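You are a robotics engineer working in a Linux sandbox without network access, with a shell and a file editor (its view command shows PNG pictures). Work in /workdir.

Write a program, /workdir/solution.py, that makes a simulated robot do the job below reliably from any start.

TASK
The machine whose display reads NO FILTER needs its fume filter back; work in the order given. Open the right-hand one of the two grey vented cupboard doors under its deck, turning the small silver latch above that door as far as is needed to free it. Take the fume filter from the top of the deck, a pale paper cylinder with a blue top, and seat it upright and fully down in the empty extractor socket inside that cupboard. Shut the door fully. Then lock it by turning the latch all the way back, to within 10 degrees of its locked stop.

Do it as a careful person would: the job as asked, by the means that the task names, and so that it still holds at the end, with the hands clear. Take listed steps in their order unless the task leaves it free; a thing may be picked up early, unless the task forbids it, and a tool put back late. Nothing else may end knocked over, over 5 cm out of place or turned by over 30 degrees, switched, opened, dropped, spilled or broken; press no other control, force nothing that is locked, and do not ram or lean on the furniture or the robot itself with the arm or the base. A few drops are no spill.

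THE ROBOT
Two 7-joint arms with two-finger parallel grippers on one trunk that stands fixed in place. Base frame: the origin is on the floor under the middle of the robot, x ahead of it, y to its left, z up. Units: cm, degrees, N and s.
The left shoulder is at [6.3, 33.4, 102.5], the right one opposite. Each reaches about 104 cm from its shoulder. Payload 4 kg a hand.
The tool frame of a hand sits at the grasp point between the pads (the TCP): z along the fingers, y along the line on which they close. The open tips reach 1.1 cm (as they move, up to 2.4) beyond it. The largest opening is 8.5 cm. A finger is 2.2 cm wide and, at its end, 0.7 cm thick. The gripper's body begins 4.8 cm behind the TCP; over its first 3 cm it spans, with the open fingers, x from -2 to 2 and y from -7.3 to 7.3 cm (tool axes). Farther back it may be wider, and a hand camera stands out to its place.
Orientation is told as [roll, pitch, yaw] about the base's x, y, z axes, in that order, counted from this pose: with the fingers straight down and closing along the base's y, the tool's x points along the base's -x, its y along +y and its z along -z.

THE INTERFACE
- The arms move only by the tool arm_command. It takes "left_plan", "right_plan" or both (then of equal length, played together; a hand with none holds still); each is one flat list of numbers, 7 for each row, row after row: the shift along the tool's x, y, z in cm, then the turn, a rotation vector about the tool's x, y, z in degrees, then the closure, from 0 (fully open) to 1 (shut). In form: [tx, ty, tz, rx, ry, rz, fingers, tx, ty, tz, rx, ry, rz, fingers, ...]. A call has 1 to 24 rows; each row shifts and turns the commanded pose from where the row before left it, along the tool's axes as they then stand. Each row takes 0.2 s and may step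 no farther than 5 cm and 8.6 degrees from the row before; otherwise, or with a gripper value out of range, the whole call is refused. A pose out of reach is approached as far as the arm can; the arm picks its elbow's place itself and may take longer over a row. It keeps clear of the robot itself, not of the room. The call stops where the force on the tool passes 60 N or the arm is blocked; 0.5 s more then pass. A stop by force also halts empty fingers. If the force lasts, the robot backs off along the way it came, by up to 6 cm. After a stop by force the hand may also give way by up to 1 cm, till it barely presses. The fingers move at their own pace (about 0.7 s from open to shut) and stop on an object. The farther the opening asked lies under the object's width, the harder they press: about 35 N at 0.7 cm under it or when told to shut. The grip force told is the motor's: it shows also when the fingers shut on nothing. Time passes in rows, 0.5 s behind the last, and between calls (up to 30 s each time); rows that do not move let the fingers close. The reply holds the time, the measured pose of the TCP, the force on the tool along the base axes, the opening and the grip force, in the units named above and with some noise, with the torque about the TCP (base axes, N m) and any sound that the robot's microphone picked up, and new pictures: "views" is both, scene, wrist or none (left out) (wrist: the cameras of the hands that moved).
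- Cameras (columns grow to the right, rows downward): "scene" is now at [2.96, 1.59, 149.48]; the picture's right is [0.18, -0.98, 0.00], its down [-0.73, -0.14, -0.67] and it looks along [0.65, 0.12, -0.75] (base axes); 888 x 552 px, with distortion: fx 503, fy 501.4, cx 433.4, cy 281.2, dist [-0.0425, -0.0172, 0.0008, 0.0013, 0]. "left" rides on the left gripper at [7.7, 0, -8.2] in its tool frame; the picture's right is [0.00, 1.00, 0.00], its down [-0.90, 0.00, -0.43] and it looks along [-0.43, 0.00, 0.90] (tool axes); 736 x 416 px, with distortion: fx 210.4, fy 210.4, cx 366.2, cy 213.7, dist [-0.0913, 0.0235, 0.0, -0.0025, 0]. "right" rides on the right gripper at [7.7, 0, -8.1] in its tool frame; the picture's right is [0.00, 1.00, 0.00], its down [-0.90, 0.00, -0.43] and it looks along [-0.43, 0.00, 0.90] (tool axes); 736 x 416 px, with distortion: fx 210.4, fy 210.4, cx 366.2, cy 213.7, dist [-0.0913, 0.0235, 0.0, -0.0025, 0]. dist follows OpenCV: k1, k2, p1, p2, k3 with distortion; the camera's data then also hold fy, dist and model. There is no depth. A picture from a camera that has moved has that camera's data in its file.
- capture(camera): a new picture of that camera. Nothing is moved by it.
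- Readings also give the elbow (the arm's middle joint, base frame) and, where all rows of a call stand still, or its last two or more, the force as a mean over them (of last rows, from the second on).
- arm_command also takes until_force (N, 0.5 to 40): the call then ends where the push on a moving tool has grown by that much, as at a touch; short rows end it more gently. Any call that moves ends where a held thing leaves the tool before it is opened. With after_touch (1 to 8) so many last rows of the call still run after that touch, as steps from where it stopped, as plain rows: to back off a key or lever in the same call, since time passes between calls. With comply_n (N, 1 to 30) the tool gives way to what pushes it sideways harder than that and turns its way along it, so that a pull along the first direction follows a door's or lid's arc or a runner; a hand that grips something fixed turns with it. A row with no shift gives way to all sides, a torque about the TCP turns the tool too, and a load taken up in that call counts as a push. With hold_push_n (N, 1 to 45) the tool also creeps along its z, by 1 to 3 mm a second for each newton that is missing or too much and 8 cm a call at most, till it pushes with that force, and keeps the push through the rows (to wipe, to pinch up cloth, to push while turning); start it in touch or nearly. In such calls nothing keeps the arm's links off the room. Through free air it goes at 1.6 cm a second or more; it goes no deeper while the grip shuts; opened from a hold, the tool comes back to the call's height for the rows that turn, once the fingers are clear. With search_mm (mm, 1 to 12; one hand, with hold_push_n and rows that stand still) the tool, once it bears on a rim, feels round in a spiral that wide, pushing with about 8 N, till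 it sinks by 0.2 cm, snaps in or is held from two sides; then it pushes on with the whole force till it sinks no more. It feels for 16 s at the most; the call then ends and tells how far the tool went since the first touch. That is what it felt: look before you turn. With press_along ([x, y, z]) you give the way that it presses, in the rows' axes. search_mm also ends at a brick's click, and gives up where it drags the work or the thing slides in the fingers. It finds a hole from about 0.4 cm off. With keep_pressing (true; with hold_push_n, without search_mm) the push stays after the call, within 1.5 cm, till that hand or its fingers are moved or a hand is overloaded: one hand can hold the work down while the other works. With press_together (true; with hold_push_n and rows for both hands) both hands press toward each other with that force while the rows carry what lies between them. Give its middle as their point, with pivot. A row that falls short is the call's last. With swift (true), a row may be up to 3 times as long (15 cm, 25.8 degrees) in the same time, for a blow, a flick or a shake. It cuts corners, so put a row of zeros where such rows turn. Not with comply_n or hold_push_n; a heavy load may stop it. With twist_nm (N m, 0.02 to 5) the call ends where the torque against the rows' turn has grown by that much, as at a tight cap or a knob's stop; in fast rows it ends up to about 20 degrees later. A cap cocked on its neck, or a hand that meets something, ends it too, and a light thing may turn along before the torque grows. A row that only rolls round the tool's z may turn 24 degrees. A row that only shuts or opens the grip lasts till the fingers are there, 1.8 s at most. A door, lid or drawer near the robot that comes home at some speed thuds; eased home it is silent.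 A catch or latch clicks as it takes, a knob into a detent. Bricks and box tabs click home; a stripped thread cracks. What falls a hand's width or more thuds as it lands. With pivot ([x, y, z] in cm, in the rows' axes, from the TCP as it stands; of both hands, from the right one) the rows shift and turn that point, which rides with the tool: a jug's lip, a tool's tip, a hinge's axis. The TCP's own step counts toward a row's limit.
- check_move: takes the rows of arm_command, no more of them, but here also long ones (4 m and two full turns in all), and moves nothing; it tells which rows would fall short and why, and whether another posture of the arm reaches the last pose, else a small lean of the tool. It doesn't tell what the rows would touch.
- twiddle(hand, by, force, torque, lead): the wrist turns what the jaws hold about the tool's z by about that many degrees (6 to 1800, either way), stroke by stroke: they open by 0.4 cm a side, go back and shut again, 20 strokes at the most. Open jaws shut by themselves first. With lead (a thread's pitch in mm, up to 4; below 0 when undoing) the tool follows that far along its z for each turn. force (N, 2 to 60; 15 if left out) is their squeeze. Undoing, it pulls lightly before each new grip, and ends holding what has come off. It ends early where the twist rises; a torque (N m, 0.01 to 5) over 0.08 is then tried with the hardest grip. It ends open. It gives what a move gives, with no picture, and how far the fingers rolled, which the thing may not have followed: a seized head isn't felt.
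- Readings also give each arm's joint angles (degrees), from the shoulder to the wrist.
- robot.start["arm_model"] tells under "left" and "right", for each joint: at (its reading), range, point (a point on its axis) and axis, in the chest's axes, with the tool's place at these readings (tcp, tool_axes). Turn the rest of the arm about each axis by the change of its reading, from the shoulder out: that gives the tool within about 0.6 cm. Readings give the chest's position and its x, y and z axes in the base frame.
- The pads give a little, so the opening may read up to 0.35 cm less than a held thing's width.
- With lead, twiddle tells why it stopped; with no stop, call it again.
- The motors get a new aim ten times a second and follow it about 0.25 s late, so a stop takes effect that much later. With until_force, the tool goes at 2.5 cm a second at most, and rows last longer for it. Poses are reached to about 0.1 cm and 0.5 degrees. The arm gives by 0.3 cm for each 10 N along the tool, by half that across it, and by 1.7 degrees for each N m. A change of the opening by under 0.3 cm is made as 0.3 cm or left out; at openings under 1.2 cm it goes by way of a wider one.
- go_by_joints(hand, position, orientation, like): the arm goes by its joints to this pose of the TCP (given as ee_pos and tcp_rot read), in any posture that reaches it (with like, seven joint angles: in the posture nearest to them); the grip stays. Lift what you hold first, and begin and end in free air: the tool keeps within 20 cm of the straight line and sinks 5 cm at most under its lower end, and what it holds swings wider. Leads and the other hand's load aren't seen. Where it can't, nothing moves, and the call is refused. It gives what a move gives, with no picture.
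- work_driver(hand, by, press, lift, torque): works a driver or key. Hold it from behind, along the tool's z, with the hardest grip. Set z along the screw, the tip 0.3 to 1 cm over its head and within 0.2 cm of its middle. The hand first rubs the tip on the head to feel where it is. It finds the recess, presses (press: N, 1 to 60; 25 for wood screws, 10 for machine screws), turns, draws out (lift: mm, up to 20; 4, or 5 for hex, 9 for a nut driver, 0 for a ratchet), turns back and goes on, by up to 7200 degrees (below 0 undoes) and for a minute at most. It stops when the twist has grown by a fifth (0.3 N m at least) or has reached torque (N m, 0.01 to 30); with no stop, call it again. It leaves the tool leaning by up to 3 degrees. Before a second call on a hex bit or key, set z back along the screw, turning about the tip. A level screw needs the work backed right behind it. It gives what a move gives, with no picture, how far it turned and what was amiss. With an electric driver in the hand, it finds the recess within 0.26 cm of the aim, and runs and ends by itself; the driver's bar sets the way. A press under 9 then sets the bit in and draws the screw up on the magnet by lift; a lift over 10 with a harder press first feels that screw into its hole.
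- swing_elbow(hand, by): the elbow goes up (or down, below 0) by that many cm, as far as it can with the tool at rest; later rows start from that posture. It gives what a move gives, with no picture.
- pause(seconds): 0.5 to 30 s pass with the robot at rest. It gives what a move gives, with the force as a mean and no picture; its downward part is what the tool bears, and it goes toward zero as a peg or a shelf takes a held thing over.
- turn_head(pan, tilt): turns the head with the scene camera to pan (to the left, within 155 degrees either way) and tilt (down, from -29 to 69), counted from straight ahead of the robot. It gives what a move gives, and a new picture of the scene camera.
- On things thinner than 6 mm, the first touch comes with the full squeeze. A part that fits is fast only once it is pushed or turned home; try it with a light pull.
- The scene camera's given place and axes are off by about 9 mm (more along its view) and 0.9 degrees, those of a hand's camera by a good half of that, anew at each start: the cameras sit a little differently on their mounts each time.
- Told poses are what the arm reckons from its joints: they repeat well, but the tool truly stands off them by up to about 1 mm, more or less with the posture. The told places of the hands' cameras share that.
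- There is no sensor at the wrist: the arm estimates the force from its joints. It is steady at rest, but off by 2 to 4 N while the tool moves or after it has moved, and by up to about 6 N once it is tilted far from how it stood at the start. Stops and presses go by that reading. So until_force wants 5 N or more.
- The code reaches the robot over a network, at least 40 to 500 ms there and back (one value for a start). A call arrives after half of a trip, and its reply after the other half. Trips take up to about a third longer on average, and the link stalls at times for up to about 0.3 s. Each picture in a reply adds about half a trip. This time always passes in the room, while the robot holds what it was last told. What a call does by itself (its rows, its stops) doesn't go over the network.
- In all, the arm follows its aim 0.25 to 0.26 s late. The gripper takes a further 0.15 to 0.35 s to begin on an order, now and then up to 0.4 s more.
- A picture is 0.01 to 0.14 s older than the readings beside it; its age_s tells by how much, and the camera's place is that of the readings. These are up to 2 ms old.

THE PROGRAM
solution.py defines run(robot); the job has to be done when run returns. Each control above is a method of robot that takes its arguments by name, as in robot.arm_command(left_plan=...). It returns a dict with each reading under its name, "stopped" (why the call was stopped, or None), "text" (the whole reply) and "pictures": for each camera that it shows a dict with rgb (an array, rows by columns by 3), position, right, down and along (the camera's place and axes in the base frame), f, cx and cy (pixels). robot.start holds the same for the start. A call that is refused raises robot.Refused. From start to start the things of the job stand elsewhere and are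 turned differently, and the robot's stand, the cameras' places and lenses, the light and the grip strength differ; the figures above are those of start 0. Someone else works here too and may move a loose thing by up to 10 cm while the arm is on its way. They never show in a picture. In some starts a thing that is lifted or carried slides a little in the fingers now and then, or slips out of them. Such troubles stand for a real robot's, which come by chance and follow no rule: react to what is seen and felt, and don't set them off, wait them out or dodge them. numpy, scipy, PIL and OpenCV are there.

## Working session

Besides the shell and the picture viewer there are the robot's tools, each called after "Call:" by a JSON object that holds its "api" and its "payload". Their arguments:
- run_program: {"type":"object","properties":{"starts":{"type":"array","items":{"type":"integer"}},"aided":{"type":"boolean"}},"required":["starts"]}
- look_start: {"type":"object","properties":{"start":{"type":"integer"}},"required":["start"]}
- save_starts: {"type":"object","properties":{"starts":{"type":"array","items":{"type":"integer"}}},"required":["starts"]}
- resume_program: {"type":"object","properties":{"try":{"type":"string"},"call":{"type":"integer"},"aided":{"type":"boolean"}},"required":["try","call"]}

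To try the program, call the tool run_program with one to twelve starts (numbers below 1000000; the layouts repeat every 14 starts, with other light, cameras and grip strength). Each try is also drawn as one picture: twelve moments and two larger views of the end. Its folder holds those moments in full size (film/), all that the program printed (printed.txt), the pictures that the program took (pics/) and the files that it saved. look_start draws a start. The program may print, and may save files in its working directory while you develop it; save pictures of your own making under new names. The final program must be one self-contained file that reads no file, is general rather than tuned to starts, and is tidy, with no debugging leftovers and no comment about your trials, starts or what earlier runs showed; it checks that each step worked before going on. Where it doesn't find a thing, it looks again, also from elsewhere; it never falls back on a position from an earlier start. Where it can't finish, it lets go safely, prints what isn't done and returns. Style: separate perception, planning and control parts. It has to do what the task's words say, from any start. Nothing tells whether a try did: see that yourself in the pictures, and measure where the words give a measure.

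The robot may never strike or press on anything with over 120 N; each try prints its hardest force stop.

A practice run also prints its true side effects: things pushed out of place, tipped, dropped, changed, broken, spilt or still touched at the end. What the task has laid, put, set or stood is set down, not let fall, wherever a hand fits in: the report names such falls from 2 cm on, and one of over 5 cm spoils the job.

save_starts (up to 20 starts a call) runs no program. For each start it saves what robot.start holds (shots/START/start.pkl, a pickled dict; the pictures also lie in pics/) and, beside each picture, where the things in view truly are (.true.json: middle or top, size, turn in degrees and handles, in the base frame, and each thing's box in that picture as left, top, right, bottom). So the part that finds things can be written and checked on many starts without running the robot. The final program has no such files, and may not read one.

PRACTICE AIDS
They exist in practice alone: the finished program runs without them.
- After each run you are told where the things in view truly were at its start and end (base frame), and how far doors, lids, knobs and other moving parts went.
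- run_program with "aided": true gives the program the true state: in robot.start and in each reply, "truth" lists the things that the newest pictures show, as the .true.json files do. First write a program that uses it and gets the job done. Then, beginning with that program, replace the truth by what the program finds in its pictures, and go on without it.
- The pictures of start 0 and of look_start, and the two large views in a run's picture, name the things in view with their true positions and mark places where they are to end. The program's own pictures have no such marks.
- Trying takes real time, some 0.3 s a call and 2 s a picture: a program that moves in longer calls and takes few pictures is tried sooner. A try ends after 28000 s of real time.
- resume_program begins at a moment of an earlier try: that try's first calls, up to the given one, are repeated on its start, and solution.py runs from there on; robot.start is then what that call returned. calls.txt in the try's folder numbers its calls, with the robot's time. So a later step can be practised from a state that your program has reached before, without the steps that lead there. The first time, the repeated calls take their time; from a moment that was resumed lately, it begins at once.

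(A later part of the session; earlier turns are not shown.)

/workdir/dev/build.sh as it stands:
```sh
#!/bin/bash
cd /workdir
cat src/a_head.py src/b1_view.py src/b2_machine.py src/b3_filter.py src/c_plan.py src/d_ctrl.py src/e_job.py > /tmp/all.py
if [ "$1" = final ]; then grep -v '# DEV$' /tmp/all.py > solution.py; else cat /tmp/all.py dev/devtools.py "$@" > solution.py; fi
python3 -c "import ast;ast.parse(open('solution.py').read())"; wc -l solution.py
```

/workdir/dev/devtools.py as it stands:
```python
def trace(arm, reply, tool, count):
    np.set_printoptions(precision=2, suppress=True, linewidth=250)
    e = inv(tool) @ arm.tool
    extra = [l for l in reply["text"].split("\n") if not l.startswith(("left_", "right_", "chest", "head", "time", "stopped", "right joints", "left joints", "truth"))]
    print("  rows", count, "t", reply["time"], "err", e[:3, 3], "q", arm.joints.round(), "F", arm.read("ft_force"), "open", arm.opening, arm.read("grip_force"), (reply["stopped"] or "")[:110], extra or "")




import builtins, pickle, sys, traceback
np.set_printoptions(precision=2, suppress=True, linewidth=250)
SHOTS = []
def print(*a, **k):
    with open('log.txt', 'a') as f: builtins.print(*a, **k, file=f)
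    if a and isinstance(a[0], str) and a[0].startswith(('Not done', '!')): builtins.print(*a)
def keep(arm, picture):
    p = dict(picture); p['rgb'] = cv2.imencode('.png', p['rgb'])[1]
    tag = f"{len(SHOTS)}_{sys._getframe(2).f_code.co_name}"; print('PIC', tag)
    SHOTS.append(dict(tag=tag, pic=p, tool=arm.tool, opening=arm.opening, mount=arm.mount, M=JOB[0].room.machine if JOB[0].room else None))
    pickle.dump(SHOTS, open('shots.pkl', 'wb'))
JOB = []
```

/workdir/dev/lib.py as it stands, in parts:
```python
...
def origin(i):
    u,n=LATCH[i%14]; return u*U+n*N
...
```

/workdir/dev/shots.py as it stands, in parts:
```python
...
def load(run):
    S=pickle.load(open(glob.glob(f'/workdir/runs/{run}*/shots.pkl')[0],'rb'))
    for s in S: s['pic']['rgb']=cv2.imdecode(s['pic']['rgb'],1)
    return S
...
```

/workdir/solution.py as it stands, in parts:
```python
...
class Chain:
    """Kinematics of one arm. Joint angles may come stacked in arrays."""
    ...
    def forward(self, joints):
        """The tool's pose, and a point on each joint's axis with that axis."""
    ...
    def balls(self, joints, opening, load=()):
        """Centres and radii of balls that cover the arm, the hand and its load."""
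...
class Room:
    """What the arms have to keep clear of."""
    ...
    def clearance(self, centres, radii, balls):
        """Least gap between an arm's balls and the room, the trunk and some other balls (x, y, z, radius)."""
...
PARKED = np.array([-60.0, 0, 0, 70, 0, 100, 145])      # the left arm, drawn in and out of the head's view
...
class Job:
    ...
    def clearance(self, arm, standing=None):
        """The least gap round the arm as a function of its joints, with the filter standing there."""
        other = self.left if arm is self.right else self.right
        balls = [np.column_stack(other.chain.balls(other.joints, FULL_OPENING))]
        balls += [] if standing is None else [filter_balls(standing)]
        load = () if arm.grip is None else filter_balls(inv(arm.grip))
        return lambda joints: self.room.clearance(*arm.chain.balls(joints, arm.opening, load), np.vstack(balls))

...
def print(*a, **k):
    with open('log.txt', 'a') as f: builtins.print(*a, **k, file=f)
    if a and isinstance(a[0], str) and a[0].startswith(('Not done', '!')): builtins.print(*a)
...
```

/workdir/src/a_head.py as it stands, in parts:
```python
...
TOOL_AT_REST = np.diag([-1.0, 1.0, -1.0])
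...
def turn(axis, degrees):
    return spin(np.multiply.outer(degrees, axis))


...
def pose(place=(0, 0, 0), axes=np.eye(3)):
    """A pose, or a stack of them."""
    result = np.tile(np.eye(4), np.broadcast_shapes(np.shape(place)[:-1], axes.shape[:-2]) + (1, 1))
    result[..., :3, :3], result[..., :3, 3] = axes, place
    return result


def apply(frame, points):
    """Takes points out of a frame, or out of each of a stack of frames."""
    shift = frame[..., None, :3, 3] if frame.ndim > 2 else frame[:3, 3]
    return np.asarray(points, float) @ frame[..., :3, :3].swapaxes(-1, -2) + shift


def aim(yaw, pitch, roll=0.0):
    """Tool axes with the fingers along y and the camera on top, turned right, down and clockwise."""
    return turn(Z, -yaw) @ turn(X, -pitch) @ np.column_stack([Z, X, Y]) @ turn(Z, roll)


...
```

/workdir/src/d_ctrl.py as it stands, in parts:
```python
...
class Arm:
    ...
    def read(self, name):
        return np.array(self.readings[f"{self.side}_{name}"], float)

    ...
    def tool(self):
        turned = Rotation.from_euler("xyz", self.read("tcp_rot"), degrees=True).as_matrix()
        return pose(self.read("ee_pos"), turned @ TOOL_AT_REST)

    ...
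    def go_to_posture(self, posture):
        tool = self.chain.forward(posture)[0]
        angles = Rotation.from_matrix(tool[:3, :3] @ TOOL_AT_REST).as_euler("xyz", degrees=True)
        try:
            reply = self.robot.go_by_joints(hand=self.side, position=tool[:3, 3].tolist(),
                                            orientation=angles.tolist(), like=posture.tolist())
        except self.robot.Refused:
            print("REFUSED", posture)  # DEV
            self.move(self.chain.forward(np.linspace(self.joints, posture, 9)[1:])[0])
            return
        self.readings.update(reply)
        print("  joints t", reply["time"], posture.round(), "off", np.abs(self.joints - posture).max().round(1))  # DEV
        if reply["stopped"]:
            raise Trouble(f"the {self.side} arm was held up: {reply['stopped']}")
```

View /workdir/runs/010_start4/film.png

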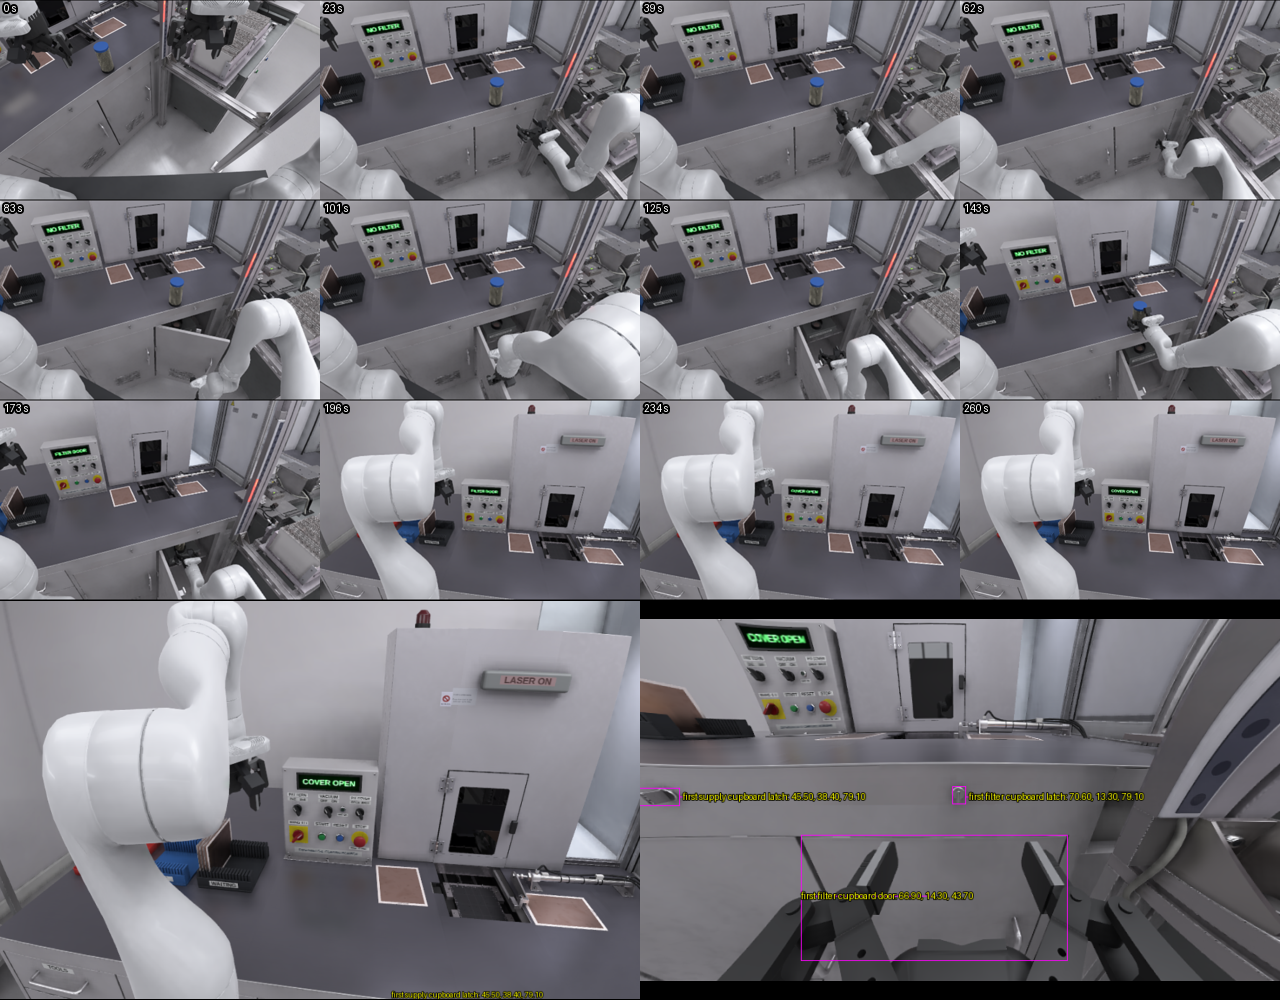

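```bash
cd /workdir; python3 - <<'E'
s=open('src/d_ctrl.py').read()
s=s.replace('''        angles = Rotation.from_matrix(tool[:3, :3] @ TOOL_AT_REST).as_euler("xyz", degrees=True)
''','')
s=s.replace("orientation=angles.tolist(), like","orientation=roll_pitch_yaw(tool), like")
open('src/d_ctrl.py','w').write(s)
s=open('src/a_head.py').read()
s=s.replace('''def aim(''','''def roll_pitch_yaw(tool):
    """A tool's orientation in the robot's own terms."""
    axes = tool[:3, :3] @ TOOL_AT_REST
    yaw = np.degrees(np.arctan2(axes[1, 0], axes[0, 0]))
    rest = turn(Z, -yaw) @ axes
    roll, pitch = np.degrees(np.arctan2([-rest[1, 2], -rest[2, 0]], [rest[1, 1], rest[0, 0]]))
    return [float(roll), float(pitch), float(yaw)]


def aim(''')
open('src/a_head.py','w').write(s)
E
dev/build.sh; cat > /tmp/t.py <<'E'
exec(open('/workdir/solution.py').read().split('import builtins')[0])
import pickle,sys; sys.path.insert(0,'/workdir/dev'); import lib
for R in list(Rotation.random(50).as_matrix())+[turn(Z,-45.)@aim(0,0),aim(0,0,1e-7)]:
    assert abs(Rotation.from_euler('xyz',roll_pitch_yaw(pose(axes=R)),degrees=True).as_matrix()@TOOL_AT_REST-R).max()<1e-6
for k in range(14):
    st=pickle.load(open(f'/workdir/shots/{k}/start.pkl','rb')); c=Chain(st,'left'); M=pose(lib.origin(k),turn(Z,-45.)); room=Room(M)
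    q=np.linspace(st['left_joint angles'],PARKED,30); g=room.clearance(*c.balls(q,8.5),np.array([[0,0,900,1.]]))
    print(k,apply(inv(M),c.forward(PARKED)[0][:3,3]).round(),g.min().round(1),g[-1].round(1),np.round(st['left_joint angles']))
E
python3 /tmp/t.py
```

```text
1253 solution.py
0 [-79.  15. 125.] 12.9 13.5 [ 35.   9.  -2.  78.   0.  93. 143.]
1 [-84.  10. 125.] 8.2 18.5 [  6.  18. -28.  81.   8.  83. 146.]
2 [-74.  10. 125.] 16.7 18.5 [-19.  10. -45.  74.   7.  99. 156.]
3 [-79.   9. 125.] 9.0 18.5 [-35.  25. -81.  86.  24.  90. 135.]
4 [-69.   5. 125.] 15.0 19.8 [  8.   1.  -4.  86.   0.  93. 168.]
5 [-74.  15. 125.] 10.4 13.5 [  3.  11. -23.  81.   4.  89. 154.]
6 [-74.  10. 125.] 12.6 18.5 [  9.  15. -22.  75.   6.  91. 150.]
7 [-74.  10. 125.] 16.5 18.5 [ 31.   6.  -3.  76.   0.  98. 146.]
8 [-78.   5. 125.] 10.8 19.8 [ -2.  12. -29.  85.   6.  84. 153.]
9 [-79.  15. 125.] 8.1 13.5 [  4.  19. -33.  78.  10.  86. 143.]
10 [-74.  10. 125.] 6.7 18.5 [-27.  26. -59.  79.  22.  87. 149.]
11 [-79.  15. 125.] 13.1 13.5 [-16.  17. -54.  74.  14.  95. 144.]
12 [-79.  15. 125.] 11.8 13.5 [-38.  23. -84.  81.  23.  96. 137.]
13 [-78.  15. 125.] 10.1 13.5 [  1.  19. -38.  75.  11.  90. 143.]
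```

Call:
{"api": "run_program", "payload": {"starts": [10,1,0,2,3,5,6,7,9,11,12,13]}}

```text
start 10: the program ran to its end; ended at 277 s after 115 calls; force stops 0; side effects: none; picture: runs/011_start10/film.png
truly, at the start (base frame, cm): first filter cupboard door middle [66.9, 7.2, 43.7], turned to 0.0 degrees (shut 0.0, open 95.0); fume filter middle [79.9, 20.3, 93.0], turned -52.0 degrees; first filter cupboard latch middle [69.6, 7.3, 79.4], turned to 25.0 degrees (shut 0.0, open 90.0); first supply cupboard latch middle [45.5, 31.4, 79.1], turned to 0.0 degrees (shut 0.0, open 90.0); ceramic blank middle [64.8, -35.7, 90.5], turned -45.0 degrees; ceramic blank middle [65.3, -36.2, 90.4], turned -45.0 degrees; ceramic blank middle [65.7, -36.6, 90.4], turned -45.0 degrees; ceramic blank middle [66.1, -37.0, 90.4], turned -45.0 degrees; ceramic blank middle [66.5, -37.5, 90.5], turned -45.0 degrees; ceramic blank middle [67.0, -37.9, 90.5], turned -45.0 degrees; ceramic blank middle [67.4, -38.3, 90.5], turned -45.0 degrees; ceramic blank middle [67.9, -38.7, 90.4], turned -45.0 degrees; ceramic blank middle [68.3, -39.2, 90.5], turned -45.0 degrees; ceramic blank middle [68.8, -39.6, 90.4], turned -45.0 degrees; ceramic blank middle [69.2, -40.0, 90.5], turned -45.0 degrees; ceramic blank middle [69.6, -40.5, 90.4], turned -45.0 degrees
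truly, at the end (base frame, cm): first filter cupboard door middle [66.9, 7.2, 43.7], turned to -0.0 degrees (shut 0.0, open 95.0); fume filter middle [77.1, 14.9, 58.5], turned -49.0 degrees; first filter cupboard latch middle [70.6, 6.3, 79.1], turned to -0.0 degrees (shut 0.0, open 90.0); ceramic blank middle [64.8, -35.7, 90.5], turned -45.0 degrees; ceramic blank middle [65.3, -36.2, 90.4], turned -45.0 degrees; ceramic blank middle [65.7, -36.6, 90.4], turned -45.0 degrees; ceramic blank middle [66.1, -37.0, 90.4], turned -45.0 degrees; ceramic blank middle [66.5, -37.5, 90.5], turned -45.0 degrees; ceramic blank middle [67.0, -37.9, 90.5], turned -45.0 degrees; ceramic blank middle [67.4, -38.3, 90.5], turned -45.0 degrees; ceramic blank middle [67.9, -38.7, 90.4], turned -45.0 degrees; ceramic blank middle [68.3, -39.2, 90.5], turned -45.0 degrees; ceramic blank middle [68.8, -39.6, 90.4], turned -45.0 degrees; ceramic blank middle [69.2, -40.0, 90.5], turned -45.0 degrees; ceramic blank middle [69.6, -40.5, 90.4], turned -45.0 degrees; first supply cupboard latch middle [45.5, 31.4, 79.1], turned to 0.0 degrees (shut 0.0, open 90.0)
truly, parts that move: first filter cupboard door turns from 0 (shut) to 95 (open) degrees: 0 at the start, 0 to 91.2 on the way, -0 at the end; first filter cupboard latch turns from 0 (shut) to 90 (open) degrees: 25 at the start, -0 to 87.2 on the way, -0 at the end; first supply cupboard latch turns from 0 (shut) to 90 (open) degrees: 0 at the start, 0 to 0 on the way, 0 at the end; first vacuum switch turns from 0 (shut) to 60 (open) degrees: 0 at the start, 0 to 0 on the way, 0 at the end; first cover switch turns from 0 (shut) to 60 (open) degrees: 0 at the start, 0 to 0 on the way, 0 at the end; first pattern switch turns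 from 0 (shut) to 60 (open) degrees: 0 at the start, 0 to 0 on the way, 0 at the end; first supply cupboard door turns from 0 (shut) to 95 (open) degrees: 0 at the start, 0 to 0 on the way, 0 at the end; first chuck fixture slides from 0 (shut) to 323 (open) mm: 0 at the start, 0 to 0 on the way, 0 at the end

start 1: the program ran to its end; ended at 257 s after 114 calls; force stops 0; side effects: none; picture: runs/011_start1/film.png
truly, at the start (base frame, cm): first filter cupboard door middle [74.0, 0.2, 43.7], turned to 0.0 degrees (shut 0.0, open 95.0); fume filter middle [85.7, 21.2, 93.0], turned -173.0 degrees; first filter cupboard latch middle [76.7, 0.2, 79.4], turned to 25.0 degrees (shut 0.0, open 90.0); first supply cupboard latch middle [52.6, 24.3, 79.1], turned to 0.0 degrees (shut 0.0, open 90.0); ceramic blank middle [71.9, -42.8, 90.5], turned -45.0 degrees; ceramic blank middle [72.4, -43.2, 90.4], turned -45.0 degrees; ceramic blank middle [72.8, -43.6, 90.4], turned -45.0 degrees; ceramic blank middle [73.2, -44.1, 90.4], turned -45.0 degrees
truly, at the end (base frame, cm): first filter cupboard door middle [74.0, 0.2, 43.7], turned to -0.0 degrees (shut 0.0, open 95.0); fume filter middle [84.4, 7.9, 58.5], turned -172.0 degrees; first filter cupboard latch middle [77.7, -0.8, 79.1], turned to -0.0 degrees (shut 0.0, open 90.0); ceramic blank middle [71.9, -42.8, 90.5], turned -45.0 degrees; ceramic blank middle [72.4, -43.2, 90.4], turned -45.0 degrees; ceramic blank middle [72.8, -43.6, 90.4], turned -45.0 degrees; ceramic blank middle [73.2, -44.1, 90.4], turned -45.0 degrees; ceramic blank middle [73.6, -44.6, 90.5], turned -45.0 degrees; ceramic blank middle [74.1, -45.0, 90.5], turned -45.0 degrees; ceramic blank middle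 [74.5, -45.4, 90.5], turned -45.0 degrees; ceramic blank middle [75.0, -45.8, 90.4], turned -45.0 degrees; ceramic blank middle [75.3, -46.3, 90.5], turned -45.0 degrees; ceramic blank middle [75.8, -46.7, 90.4], turned -45.0 degrees; ceramic blank middle [76.3, -47.1, 90.5], turned -45.0 degrees; ceramic blank middle [76.6, -47.6, 90.4], turned -45.0 degrees; first supply cupboard latch middle [52.6, 24.3, 79.1], turned to 0.0 degrees (shut 0.0, open 90.0)
truly, parts that move: first filter cupboard door turns from 0 (shut) to 95 (open) degrees: 0 at the start, 0 to 91.1 on the way, -0 at the end; first filter cupboard latch turns from 0 (shut) to 90 (open) degrees: 25 at the start, -0 to 86.9 on the way, -0 at the end; first supply cupboard latch turns from 0 (shut) to 90 (open) degrees: 0 at the start, 0 to 0 on the way, 0 at the end; first vacuum switch turns from 0 (shut) to 60 (open) degrees: 0 at the start, 0 to 0 on the way, 0 at the end; first pattern switch turns from 0 (shut) to 60 (open) degrees: 0 at the start, 0 to 0 on the way, 0 at the end; first cover switch turns from 0 (shut) to 60 (open) degrees: 0 at the start, 0 to 0 on the way, 0 at the end; first start button slides from 0 (shut) to 4 (open) mm: -0 at the start, -0 to -0 on the way, -0 at the end; first reset button slides from 0 (shut) to 4 (open) mm: -0 at the start, -0 to -0 on the way, -0 at the end

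start 0: the program ran to its end; ended at 270 s after 116 calls; force stops 0; side effects: none; picture: runs/011_start0/film.png
truly, at the start (base frame, cm): first filter cupboard door middle [66.9, 0.2, 43.7], turned to 0.0 degrees (shut 0.0, open 95.0); fume filter middle [80.8, -9.7, 93.0], turned 141.0 degrees; first filter cupboard latch middle [69.6, 0.2, 79.4], turned to 25.0 degrees (shut 0.0, open 90.0); ceramic blank middle [64.8, -42.8, 90.5], turned -45.0 degrees; ceramic blank middle [65.3, -43.2, 90.4], turned -45.0 degrees; ceramic blank middle [65.7, -43.6, 90.4], turned -45.0 degrees; ceramic blank middle [66.1, -44.1, 90.4], turned -45.0 degrees; ceramic blank middle [66.5, -44.6, 90.5], turned -45.0 degrees; ceramic blank middle [67.0, -45.0, 90.5], turned -45.0 degrees; ceramic blank middle [67.4, -45.4, 90.5], turned -45.0 degrees; ceramic blank middle [67.9, -45.8, 90.4], turned -45.0 degrees; ceramic blank middle [68.3, -46.3, 90.5], turned -45.0 degrees; ceramic blank middle [68.8, -46.7, 90.4], turned -45.0 degrees; ceramic blank middle [69.2, -47.1, 90.5], turned -45.0 degrees; ceramic blank middle [69.6, -47.6, 90.4], turned -45.0 degrees; ceramic blank middle [70.1, -47.9, 90.5], turned -45.0 degrees
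truly, at the end (base frame, cm): first filter cupboard door middle [66.9, 0.2, 43.7], turned to -0.0 degrees (shut 0.0, open 95.0); fume filter middle [77.0, 7.9, 58.5], turned 166.0 degrees; first filter cupboard latch middle [70.6, -0.8, 79.1], turned to -0.0 degrees (shut 0.0, open 90.0); ceramic blank middle [64.8, -42.8, 90.5], turned -45.0 degrees; ceramic blank middle [65.3, -43.2, 90.4], turned -45.0 degrees; ceramic blank middle [65.7, -43.6, 90.4], turned -45.0 degrees; ceramic blank middle [66.1, -44.1, 90.4], turned -45.0 degrees; ceramic blank middle [66.5, -44.6, 90.5], turned -45.0 degrees; ceramic blank middle [67.0, -45.0, 90.5], turned -45.0 degrees; ceramic blank middle [67.4, -45.4, 90.5], turned -45.0 degrees; ceramic blank middle [67.9, -45.8, 90.4], turned -45.0 degrees; ceramic blank middle [68.3, -46.3, 90.5], turned -45.0 degrees; ceramic blank middle [68.8, -46.7, 90.4], turned -45.0 degrees; ceramic blank middle [69.2, -47.1, 90.5], turned -45.0 degrees; ceramic blank middle [69.6, -47.6, 90.4], turned -45.0 degrees; first supply cupboard latch middle [45.5, 24.3, 79.1], turned to 0.0 degrees (shut 0.0, open 90.0)
truly, parts that move: first filter cupboard door turns from 0 (shut) to 95 (open) degrees: 0 at the start, 0 to 91.5 on the way, -0 at the end; first filter cupboard latch turns from 0 (shut) to 90 (open) degrees: 25 at the start, -0 to 87.2 on the way, -0 at the end; first supply cupboard latch turns from 0 (shut) to 90 (open) degrees: 0 at the start, 0 to 0 on the way, 0 at the end; first pattern switch turns from 0 (shut) to 60 (open) degrees: 0 at the start, 0 to 0 on the way, 0 at the end; first supply cupboard door turns from 0 (shut) to 95 (open) degrees: 0 at the start, 0 to 0 on the way, 0 at the end; first chuck fixture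 slides from 0 (shut) to 323 (open) mm: 0 at the start, 0 to 0 on the way, 0 at the end; first pit shutter slides from 200 (shut) to 0 (open) mm: 0 at the start, 0 to 0 on the way, 0 at the end; air dump button slides from 0 (shut) to 4 (open) mm: -0 at the start, -0 to -0 on the way, -0 at the end

start 2: the program ran to its end; ended at 265 s after 113 calls; force stops 0; side effects: none; picture: runs/011_start2/film.png
truly, at the start (base frame, cm): first filter cupboard door middle [66.9, 7.2, 43.7], turned to 0.0 degrees (shut 0.0, open 95.0); fume filter middle [58.1, 37.5, 93.0], turned -46.0 degrees; first filter cupboard latch middle [69.6, 7.2, 79.4], turned to 25.0 degrees (shut 0.0, open 90.0); ceramic blank middle [64.8, -35.8, 90.5], turned -45.0 degrees; ceramic blank middle [65.3, -36.2, 90.4], turned -45.0 degrees; ceramic blank middle [65.7, -36.6, 90.4], turned -45.0 degrees; ceramic blank middle [66.1, -37.0, 90.4], turned -45.0 degrees; ceramic blank middle [66.5, -37.5, 90.5], turned -45.0 degrees; ceramic blank middle [67.0, -37.9, 90.5], turned -45.0 degrees; ceramic blank middle [67.4, -38.4, 90.5], turned -45.0 degrees; ceramic blank middle [67.9, -38.8, 90.4], turned -45.0 degrees; ceramic blank middle [68.2, -39.2, 90.5], turned -45.0 degrees; ceramic blank middle [68.7, -39.6, 90.4], turned -45.0 degrees; ceramic blank middle [69.2, -40.1, 90.5], turned -45.0 degrees; first supply cupboard latch middle [45.5, 31.4, 79.1], turned to 0.0 degrees (shut 0.0, open 90.0); ceramic blank middle [69.6, -40.5, 90.4], turned -45.0 degrees
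truly, at the end (base frame, cm): first filter cupboard door middle [66.9, 7.2, 43.7], turned to -0.0 degrees (shut 0.0, open 95.0); fume filter middle [77.1, 14.9, 58.5], turned -69.0 degrees; first filter cupboard latch middle [68.3, 8.6, 82.2], turned to 86.7 degrees (shut 0.0, open 90.0); ceramic blank middle [64.8, -35.8, 90.5], turned -45.0 degrees; ceramic blank middle [65.3, -36.2, 90.4], turned -45.0 degrees; ceramic blank middle [65.7, -36.6, 90.4], turned -45.0 degrees; ceramic blank middle [66.1, -37.0, 90.4], turned -45.0 degrees; ceramic blank middle [66.5, -37.5, 90.5], turned -45.0 degrees; ceramic blank middle [67.0, -37.9, 90.5], turned -45.0 degrees; ceramic blank middle [67.4, -38.4, 90.5], turned -45.0 degrees; ceramic blank middle [67.9, -38.8, 90.4], turned -45.0 degrees; ceramic blank middle [68.2, -39.2, 90.5], turned -45.0 degrees; ceramic blank middle [68.7, -39.6, 90.4], turned -45.0 degrees; first supply cupboard latch middle [45.5, 31.4, 79.1], turned to 0.0 degrees (shut 0.0, open 90.0); ceramic blank middle [69.2, -40.1, 90.5], turned -45.0 degrees; ceramic blank middle [69.6, -40.5, 90.4], turned -45.0 degrees
truly, parts that move: first filter cupboard door turns from 0 (shut) to 95 (open) degrees: 0 at the start, 0 to 91.5 on the way, -0 at the end; first filter cupboard latch turns from 0 (shut) to 90 (open) degrees: 25 at the start, 22.9 to 86.7 on the way, 86.7 at the end; first supply cupboard latch turns from 0 (shut) to 90 (open) degrees: 0 at the start, 0 to 0 on the way, 0 at the end; first pattern switch turns from 0 (shut) to 60 (open) degrees: 0 at the start, 0 to 0 on the way, 0 at the end; first supply cupboard door turns from 0 (shut) to 95 (open) degrees: 0 at the start, 0 to 0 on the way, 0 at the end; first chuck fixture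 slides from 0 (shut) to 323 (open) mm: 0 at the start, 0 to 0 on the way, 0 at the end; first stop button slides from 0 (shut) to 5 (open) mm: 0 at the start, 0 to 0 on the way, 0 at the end; first cover switch turns from 0 (shut) to 60 (open) degrees: 0 at the start, 0 to 0 on the way, 0 at the end
! trouble: the door stopped 1 degrees short 241.7
! trouble: the door stopped 1 degrees short 253.1
! trouble: the door stopped 1 degrees short 264.8
Not done: shut the door, lock the door (the door stopped 1 degrees short).

start 3: the program ran to its end; ended at 187 s after 82 calls; force stops 0; side effects: first filter is still touched; picture: runs/011_start3/film.png
truly, at the start (base frame, cm): first filter cupboard door middle [70.4, 3.7, 43.7], turned to 0.0 degrees (shut 0.0, open 95.0); fume filter middle [73.4, 15.9, 93.0], turned -104.0 degrees; first filter cupboard latch middle [73.1, 3.7, 79.4], turned to 25.0 degrees (shut 0.0, open 90.0); first supply cupboard latch middle [49.0, 27.8, 79.1], turned to 0.0 degrees (shut 0.0, open 90.0); ceramic blank middle [68.4, -39.3, 90.5], turned -45.0 degrees; ceramic blank middle [68.8, -39.7, 90.4], turned -45.0 degrees; ceramic blank middle [69.3, -40.1, 90.4], turned -45.0 degrees; ceramic blank middle [69.7, -40.5, 90.4], turned -45.0 degrees; ceramic blank middle [70.1, -41.0, 90.5], turned -45.0 degrees; ceramic blank middle [70.5, -41.4, 90.5], turned -45.0 degrees; ceramic blank middle [71.0, -41.9, 90.5], turned -45.0 degrees; ceramic blank middle [71.4, -42.3, 90.4], turned -45.0 degrees; ceramic blank middle [71.8, -42.8, 90.5], turned -45.0 degrees; ceramic blank middle [72.3, -43.1, 90.4], turned -45.0 degrees; ceramic blank middle [72.7, -43.6, 90.5], turned -45.0 degrees; ceramic blank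 middle [73.1, -44.0, 90.4], turned -45.0 degrees
truly, at the end (base frame, cm): first filter cupboard door middle [43.4, 2.4, 43.7], turned to 91.8 degrees (shut 0.0, open 95.0); fume filter middle [68.7, 9.4, 93.0], turned -106.0 degrees; first extractor socket top [80.6, 11.3, 51.5], turned -45.0 degrees; first supply cupboard latch middle [49.0, 27.8, 79.1], turned to 0.0 degrees (shut 0.0, open 90.0); first chuck fixture middle [95.8, 34.6, 77.8], slid to 0.0 (shut 0.0, open 32.3); first pit shutter middle [107.2, 23.0, 85.7], slid to 0.0 (shut 20.0, open 0.0); copper-clad board middle [109.7, 10.2, 86.1], turned 44.0 degrees; copper-clad board middle [37.2, 91.5, 93.7], turned 135.0 degrees; copper-clad board middle [77.8, 51.6, 86.1], turned -43.0 degrees; copper-clad board middle [36.5, 92.2, 93.7], turned 135.0 degrees; copper-clad board middle [35.8, 92.9, 93.7], turned 135.0 degrees
truly, parts that move: first filter cupboard door turns from 0 (shut) to 95 (open) degrees: 0 at the start, 0 to 91.8 on the way, 91.8 at the end; first filter cupboard latch turns from 0 (shut) to 90 (open) degrees: 25 at the start, 22.4 to 87.2 on the way, 87.2 at the end; first supply cupboard latch turns from 0 (shut) to 90 (open) degrees: 0 at the start, 0 to 0 on the way, 0 at the end; first vacuum switch turns from 0 (shut) to 60 (open) degrees: 0 at the start, 0 to 0 on the way, 0 at the end; first cover switch turns from 0 (shut) to 60 (open) degrees: 0 at the start, 0 to 0 on the way, 0 at the end; first pattern switch turns from 0 (shut) to 60 (open) degrees: 0 at the start, 0 to 0 on the way, 0 at the end; first supply cupboard door turns from 0 (shut) to 95 (open) degrees: 0 at the start, 0 to 0 on the way, 0 at the end; first chuck fixture slides from 0 (shut) to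 323 (open) mm: 0 at the start, 0 to 0 on the way, 0 at the end
! trouble: the filter has slid too far in the fingers 153.5
! trouble in withdraw: the filter can't be put on the deck
! trouble: neither hand can take the filter 153.5
! trouble in withdraw: the filter can't be put on the deck
! trouble: neither hand can take the filter 153.5
! trouble in withdraw: the filter can't be put on the deck
! trouble: neither hand can take the filter 153.5
! trouble in withdraw: the filter can't be put on the deck
! trouble: neither hand can take the filter 153.5
! trouble in withdraw: the filter can't be put on the deck
! trouble: neither hand can take the filter 153.5
! trouble in withdraw: the filter can't be put on the deck
! trouble: neither hand can take the filter 153.5
! trouble in withdraw: the filter can't be put on the deck
! trouble: neither hand can take the filter 153.5
! trouble in withdraw: the filter can't be put on the deck
Not done: seat the filter, shut the door, lock the door (the filter can't be put on the deck).

start 5: the program ran to its end; ended at 272 s after 116 calls; force stops 0; side effects: none; picture: runs/011_start5/film.png
truly, at the start (base frame, cm): first filter cupboard door middle [63.3, 3.7, 43.7], turned to 0.0 degrees (shut 0.0, open 95.0); fume filter middle [42.2, 27.5, 93.0], turned -144.0 degrees; first filter cupboard latch middle [66.1, 3.7, 79.4], turned to 25.0 degrees (shut 0.0, open 90.0); first supply cupboard latch middle [41.9, 27.8, 79.1], turned to 0.0 degrees (shut 0.0, open 90.0)
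truly, at the end (base frame, cm): first filter cupboard door middle [63.3, 3.7, 43.7], turned to -0.0 degrees (shut 0.0, open 95.0); fume filter middle [73.8, 11.5, 58.5], turned 170.0 degrees; first filter cupboard latch middle [67.1, 2.7, 79.1], turned to -0.0 degrees (shut 0.0, open 90.0); ceramic blank middle [61.3, -39.3, 90.5], turned -45.0 degrees; ceramic blank middle [61.7, -39.7, 90.4], turned -45.0 degrees; ceramic blank middle [62.2, -40.1, 90.4], turned -45.0 degrees; ceramic blank middle [62.6, -40.6, 90.4], turned -45.0 degrees; ceramic blank middle [63.0, -41.0, 90.5], turned -45.0 degrees; ceramic blank middle [63.5, -41.4, 90.5], turned -45.0 degrees; ceramic blank middle [63.9, -41.9, 90.5], turned -45.0 degrees; ceramic blank middle [64.4, -42.3, 90.4], turned -45.0 degrees; ceramic blank middle [64.7, -42.8, 90.5], turned -45.0 degrees; ceramic blank middle [65.2, -43.1, 90.4], turned -45.0 degrees; ceramic blank middle [65.7, -43.6, 90.5], turned -45.0 degrees; ceramic blank middle [66.0, -44.0, 90.4], turned -45.0 degrees; first supply cupboard latch middle [41.9, 27.8, 79.1], turned to 0.0 degrees (shut 0.0, open 90.0)
truly, parts that move: first filter cupboard door turns from 0 (shut) to 95 (open) degrees: 0 at the start, 0 to 90.6 on the way, -0 at the end; first filter cupboard latch turns from 0 (shut) to 90 (open) degrees: 25 at the start, -0 to 86.7 on the way, -0 at the end; first supply cupboard latch turns from 0 (shut) to 90 (open) degrees: 0 at the start, 0 to 0 on the way, 0 at the end; first cover switch turns from 0 (shut) to 60 (open) degrees: 0 at the start, 0 to 0 on the way, 0 at the end; first vacuum switch turns from 0 (shut) to 60 (open) degrees: 0 at the start, 0 to 0 on the way, 0 at the end; first pattern switch turns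 from 0 (shut) to 60 (open) degrees: 0 at the start, 0 to 0 on the way, 0 at the end; first stop button slides from 0 (shut) to 5 (open) mm: 0 at the start, 0 to 0 on the way, 0 at the end; first reset button slides from 0 (shut) to 4 (open) mm: -0 at the start, -0 to -0 on the way, -0 at the end

start 6: the program ran to its end; ended at 293 s after 115 calls; force stops 0; side effects: none; picture: runs/011_start6/film.png
truly, at the start (base frame, cm): first filter cupboard door middle [66.9, 7.2, 43.7], turned to 0.0 degrees (shut 0.0, open 95.0); fume filter middle [81.0, 11.2, 93.0], turned -63.0 degrees; first filter cupboard latch middle [69.6, 7.3, 79.4], turned to 25.0 degrees (shut 0.0, open 90.0); ceramic blank middle [64.8, -35.7, 90.5], turned -45.0 degrees; ceramic blank middle [65.3, -36.2, 90.4], turned -45.0 degrees; ceramic blank middle [65.7, -36.6, 90.4], turned -45.0 degrees; ceramic blank middle [66.1, -37.0, 90.4], turned -45.0 degrees; ceramic blank middle [66.5, -37.5, 90.5], turned -45.0 degrees; first supply cupboard latch middle [45.5, 31.4, 79.1], turned to 0.0 degrees (shut 0.0, open 90.0); ceramic blank middle [67.0, -37.9, 90.5], turned -45.0 degrees; ceramic blank middle [67.4, -38.3, 90.5], turned -45.0 degrees; ceramic blank middle [67.9, -38.7, 90.4], turned -45.0 degrees; ceramic blank middle [68.3, -39.2, 90.5], turned -45.0 degrees; ceramic blank middle [68.8, -39.6, 90.4], turned -45.0 degrees; ceramic blank middle [69.2, -40.0, 90.5], turned -45.0 degrees; ceramic blank middle [69.6, -40.5, 90.4], turned -45.0 degrees
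truly, at the end (base frame, cm): first filter cupboard door middle [66.9, 7.2, 43.7], turned to -0.0 degrees (shut 0.0, open 95.0); fume filter middle [77.1, 15.1, 58.5], turned -65.0 degrees; first filter cupboard latch middle [70.6, 6.3, 79.1], turned to -0.0 degrees (shut 0.0, open 90.0); ceramic blank middle [64.8, -35.7, 90.5], turned -45.0 degrees; ceramic blank middle [65.3, -36.2, 90.4], turned -45.0 degrees; ceramic blank middle [65.7, -36.6, 90.4], turned -45.0 degrees; ceramic blank middle [66.1, -37.0, 90.4], turned -45.0 degrees; ceramic blank middle [66.5, -37.5, 90.5], turned -45.0 degrees; ceramic blank middle [67.0, -37.9, 90.5], turned -45.0 degrees; ceramic blank middle [67.4, -38.3, 90.5], turned -45.0 degrees; ceramic blank middle [67.9, -38.7, 90.4], turned -45.0 degrees; ceramic blank middle [68.3, -39.2, 90.5], turned -45.0 degrees; ceramic blank middle [68.8, -39.6, 90.4], turned -45.0 degrees; ceramic blank middle [69.2, -40.0, 90.5], turned -45.0 degrees; ceramic blank middle [69.6, -40.5, 90.4], turned -45.0 degrees; first supply cupboard latch middle [45.5, 31.4, 79.1], turned to 0.0 degrees (shut 0.0, open 90.0)
truly, parts that move: first filter cupboard door turns from 0 (shut) to 95 (open) degrees: 0 at the start, 0 to 92.2 on the way, -0 at the end; first filter cupboard latch turns from 0 (shut) to 90 (open) degrees: 25 at the start, -0 to 86.9 on the way, -0 at the end; first supply cupboard latch turns from 0 (shut) to 90 (open) degrees: 0 at the start, 0 to 0 on the way, 0 at the end; first cover switch turns from 0 (shut) to 60 (open) degrees: 0 at the start, 0 to 0 on the way, 0 at the end; first pattern switch turns from 0 (shut) to 60 (open) degrees: 0 at the start, 0 to 0 on the way, 0 at the end; first supply cupboard door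 turns from 0 (shut) to 95 (open) degrees: 0 at the start, 0 to 0 on the way, 0 at the end; first chuck fixture slides from 0 (shut) to 323 (open) mm: 0 at the start, 0 to 0 on the way, 0 at the end; air dump button slides from 0 (shut) to 4 (open) mm: -0 at the start, -0 to -0 on the way, -0 at the end

start 7: the program ran to its end; ended at 265 s after 113 calls; force stops 0; side effects: none; picture: runs/011_start7/film.png
truly, at the start (base frame, cm): first filter cupboard door middle [66.9, 7.2, 43.7], turned to 0.0 degrees (shut 0.0, open 95.0); fume filter middle [71.1, 10.5, 93.0], turned -81.0 degrees; first filter cupboard latch middle [69.6, 7.2, 79.4], turned to 25.0 degrees (shut 0.0, open 90.0); ceramic blank middle [64.8, -35.8, 90.5], turned -45.0 degrees; ceramic blank middle [65.3, -36.2, 90.4], turned -45.0 degrees; ceramic blank middle [65.7, -36.6, 90.4], turned -45.0 degrees; ceramic blank middle [66.1, -37.0, 90.4], turned -45.0 degrees; ceramic blank middle [66.5, -37.5, 90.5], turned -45.0 degrees; ceramic blank middle [67.0, -37.9, 90.5], turned -45.0 degrees; ceramic blank middle [67.4, -38.4, 90.5], turned -45.0 degrees; ceramic blank middle [67.9, -38.8, 90.4], turned -45.0 degrees; ceramic blank middle [68.2, -39.2, 90.5], turned -45.0 degrees; ceramic blank middle [68.7, -39.6, 90.4], turned -45.0 degrees; ceramic blank middle [69.2, -40.1, 90.5], turned -45.0 degrees; ceramic blank middle [69.6, -40.5, 90.4], turned -45.0 degrees; ceramic blank middle [70.1, -40.9, 90.5], turned -45.0 degrees
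truly, at the end (base frame, cm): first filter cupboard door middle [66.9, 7.2, 43.7], turned to -0.0 degrees (shut 0.0, open 95.0); fume filter middle [77.2, 15.1, 58.5], turned -89.0 degrees; first filter cupboard latch middle [70.6, 6.3, 79.1], turned to -0.0 degrees (shut 0.0, open 90.0); ceramic blank middle [64.8, -35.8, 90.5], turned -45.0 degrees; ceramic blank middle [65.3, -36.2, 90.4], turned -45.0 degrees; ceramic blank middle [65.7, -36.6, 90.4], turned -45.0 degrees; ceramic blank middle [66.1, -37.0, 90.4], turned -45.0 degrees; ceramic blank middle [66.5, -37.5, 90.5], turned -45.0 degrees; ceramic blank middle [67.0, -37.9, 90.5], turned -45.0 degrees; ceramic blank middle [67.4, -38.4, 90.5], turned -45.0 degrees; ceramic blank middle [67.9, -38.8, 90.4], turned -45.0 degrees; ceramic blank middle [68.2, -39.2, 90.5], turned -45.0 degrees; ceramic blank middle [68.7, -39.6, 90.4], turned -45.0 degrees; ceramic blank middle [69.2, -40.1, 90.5], turned -45.0 degrees; ceramic blank middle [69.6, -40.5, 90.4], turned -45.0 degrees; first supply cupboard latch middle [45.5, 31.4, 79.1], turned to 0.0 degrees (shut 0.0, open 90.0)
truly, parts that move: first filter cupboard door turns from 0 (shut) to 95 (open) degrees: 0 at the start, 0 to 91.6 on the way, -0 at the end; first filter cupboard latch turns from 0 (shut) to 90 (open) degrees: 25 at the start, -0 to 87.3 on the way, -0 at the end; air dump button slides from 0 (shut) to 4 (open) mm: -0 at the start, -0 to -0 on the way, -0 at the end; first supply cupboard latch turns from 0 (shut) to 90 (open) degrees: 0 at the start, 0 to 0 on the way, 0 at the end; first pattern switch turns from 0 (shut) to 60 (open) degrees: 0 at the start, 0 to 0 on the way, 0 at the end; first supply cupboard door turns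 from 0 (shut) to 95 (open) degrees: 0 at the start, 0 to 0 on the way, 0 at the end; first chuck fixture slides from 0 (shut) to 323 (open) mm: 0 at the start, 0 to 0 on the way, 0 at the end; first pit shutter slides from 200 (shut) to 0 (open) mm: 0 at the start, 0 to 0 on the way, 0 at the end

start 9: the program ran to its end; ended at 256 s after 115 calls; force stops 0; side effects: none; picture: runs/011_start9/film.png
truly, at the start (base frame, cm): first filter cupboard door middle [66.9, 0.2, 43.7], turned to 0.0 degrees (shut 0.0, open 95.0); fume filter middle [83.9, 5.6, 93.0], turned 15.0 degrees; first filter cupboard latch middle [69.6, 0.2, 79.4], turned to 25.0 degrees (shut 0.0, open 90.0); first supply cupboard latch middle [45.5, 24.3, 79.1], turned to 0.0 degrees (shut 0.0, open 90.0); ceramic blank middle [64.8, -42.8, 90.5], turned -45.0 degrees; ceramic blank middle [65.3, -43.2, 90.4], turned -45.0 degrees; ceramic blank middle [65.7, -43.6, 90.4], turned -45.0 degrees; ceramic blank middle [66.1, -44.1, 90.4], turned -45.0 degrees; ceramic blank middle [66.5, -44.6, 90.5], turned -45.0 degrees; ceramic blank middle [67.0, -45.0, 90.5], turned -45.0 degrees; ceramic blank middle [67.4, -45.4, 90.5], turned -45.0 degrees; ceramic blank middle [67.9, -45.8, 90.4], turned -45.0 degrees; ceramic blank middle [68.3, -46.3, 90.5], turned -45.0 degrees; ceramic blank middle [68.8, -46.7, 90.4], turned -45.0 degrees; ceramic blank middle [69.2, -47.1, 90.5], turned -45.0 degrees; ceramic blank middle [69.6, -47.6, 90.4], turned -45.0 degrees
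truly, at the end (base frame, cm): first filter cupboard door middle [66.9, 0.2, 43.7], turned to -0.0 degrees (shut 0.0, open 95.0); fume filter middle [77.1, 7.8, 58.5], turned 24.0 degrees; first filter cupboard latch middle [70.6, -0.8, 79.1], turned to -0.0 degrees (shut 0.0, open 90.0); ceramic blank middle [64.8, -42.8, 90.5], turned -45.0 degrees; ceramic blank middle [65.3, -43.2, 90.4], turned -45.0 degrees; ceramic blank middle [65.7, -43.6, 90.4], turned -45.0 degrees; ceramic blank middle [66.1, -44.1, 90.4], turned -45.0 degrees; ceramic blank middle [66.5, -44.6, 90.5], turned -45.0 degrees; ceramic blank middle [67.0, -45.0, 90.5], turned -45.0 degrees; ceramic blank middle [67.4, -45.4, 90.5], turned -45.0 degrees; ceramic blank middle [67.9, -45.8, 90.4], turned -45.0 degrees; ceramic blank middle [68.3, -46.3, 90.5], turned -45.0 degrees; ceramic blank middle [68.8, -46.7, 90.4], turned -45.0 degrees; ceramic blank middle [69.2, -47.1, 90.5], turned -45.0 degrees; ceramic blank middle [69.6, -47.6, 90.4], turned -45.0 degrees; first supply cupboard latch middle [45.5, 24.3, 79.1], turned to 0.0 degrees (shut 0.0, open 90.0)
truly, parts that move: first filter cupboard door turns from 0 (shut) to 95 (open) degrees: 0 at the start, 0 to 91.1 on the way, -0 at the end; first filter cupboard latch turns from 0 (shut) to 90 (open) degrees: 25 at the start, -0 to 86.9 on the way, -0 at the end; first supply cupboard latch turns from 0 (shut) to 90 (open) degrees: 0 at the start, 0 to 0 on the way, 0 at the end; first vacuum switch turns from 0 (shut) to 60 (open) degrees: 0 at the start, 0 to 0 on the way, 0 at the end; first cover switch turns from 0 (shut) to 60 (open) degrees: 0 at the start, 0 to 0 on the way, 0 at the end; first pattern switch turns from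 0 (shut) to 60 (open) degrees: 0 at the start, 0 to 0 on the way, 0 at the end; first stop button slides from 0 (shut) to 5 (open) mm: 0 at the start, 0 to 0 on the way, 0 at the end; first reset button slides from 0 (shut) to 4 (open) mm: -0 at the start, -0 to -0 on the way, -0 at the end

start 11: the program ran to its end; ended at 294 s after 114 calls; force stops 0; side effects: none; picture: runs/011_start11/film.png
truly, at the start (base frame, cm): first filter cupboard door middle [66.9, 0.2, 43.7], turned to 0.0 degrees (shut 0.0, open 95.0); fume filter middle [61.7, 32.6, 93.0], turned 11.0 degrees; first filter cupboard latch middle [69.6, 0.2, 79.4], turned to 25.0 degrees (shut 0.0, open 90.0); first supply cupboard latch middle [45.5, 24.3, 79.1], turned to 0.0 degrees (shut 0.0, open 90.0); ceramic blank middle [64.8, -42.8, 90.5], turned -45.0 degrees; ceramic blank middle [65.3, -43.2, 90.4], turned -45.0 degrees; ceramic blank middle [65.7, -43.6, 90.4], turned -45.0 degrees; ceramic blank middle [66.1, -44.1, 90.4], turned -45.0 degrees; ceramic blank middle [66.5, -44.6, 90.5], turned -45.0 degrees; ceramic blank middle [67.0, -45.0, 90.5], turned -45.0 degrees; ceramic blank middle [67.4, -45.4, 90.5], turned -45.0 degrees; ceramic blank middle [67.9, -45.8, 90.4], turned -45.0 degrees
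truly, at the end (base frame, cm): first filter cupboard door middle [66.9, 0.2, 43.7], turned to -0.0 degrees (shut 0.0, open 95.0); fume filter middle [77.1, 7.9, 58.5], turned -4.0 degrees; ceramic blank middle [64.8, -42.8, 90.5], turned -45.0 degrees; ceramic blank middle [65.3, -43.2, 90.4], turned -45.0 degrees; ceramic blank middle [65.7, -43.6, 90.4], turned -45.0 degrees; ceramic blank middle [66.1, -44.1, 90.4], turned -45.0 degrees; ceramic blank middle [66.5, -44.6, 90.5], turned -45.0 degrees; ceramic blank middle [67.0, -45.0, 90.5], turned -45.0 degrees; ceramic blank middle [67.4, -45.4, 90.5], turned -45.0 degrees; ceramic blank middle [67.9, -45.8, 90.4], turned -45.0 degrees; ceramic blank middle [68.3, -46.3, 90.5], turned -45.0 degrees; copper-clad board middle [33.6, 88.0, 93.7], turned 135.0 degrees; ceramic blank middle [68.8, -46.7, 90.4], turned -45.0 degrees; copper-clad board middle [32.9, 88.7, 93.7], turned 135.0 degrees; copper-clad board middle [32.2, 89.4, 93.7], turned 135.0 degrees; ceramic blank middle [69.2, -47.1, 90.5], turned -45.0 degrees
truly, parts that move: first filter cupboard door turns from 0 (shut) to 95 (open) degrees: 0 at the start, 0 to 90.7 on the way, -0 at the end; first filter cupboard latch turns from 0 (shut) to 90 (open) degrees: 25 at the start, 25 to 86.7 on the way, 86.7 at the end; first supply cupboard latch turns from 0 (shut) to 90 (open) degrees: 0 at the start, 0 to 0 on the way, 0 at the end; first vacuum switch turns from 0 (shut) to 60 (open) degrees: 0 at the start, 0 to 0 on the way, 0 at the end; first cover switch turns from 0 (shut) to 60 (open) degrees: 0 at the start, 0 to 0 on the way, 0 at the end; first pattern switch turns from 0 (shut) to 60 (open) degrees: 0 at the start, 0 to 0 on the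 way, 0 at the end; first stop button slides from 0 (shut) to 5 (open) mm: 0 at the start, 0 to 0 on the way, 0 at the end; first reset button slides from 0 (shut) to 4 (open) mm: -0 at the start, -0 to -0 on the way, -0 at the end
! trouble: the door stopped 1 degrees short 267.8
! trouble: the door stopped 1 degrees short 280.7
! trouble: the door stopped 1 degrees short 293.6
Not done: shut the door, lock the door (the door stopped 1 degrees short).

start 12: the program ran to its end; ended at 264 s after 118 calls; force stops 0; side effects: none; picture: runs/011_start12/film.png
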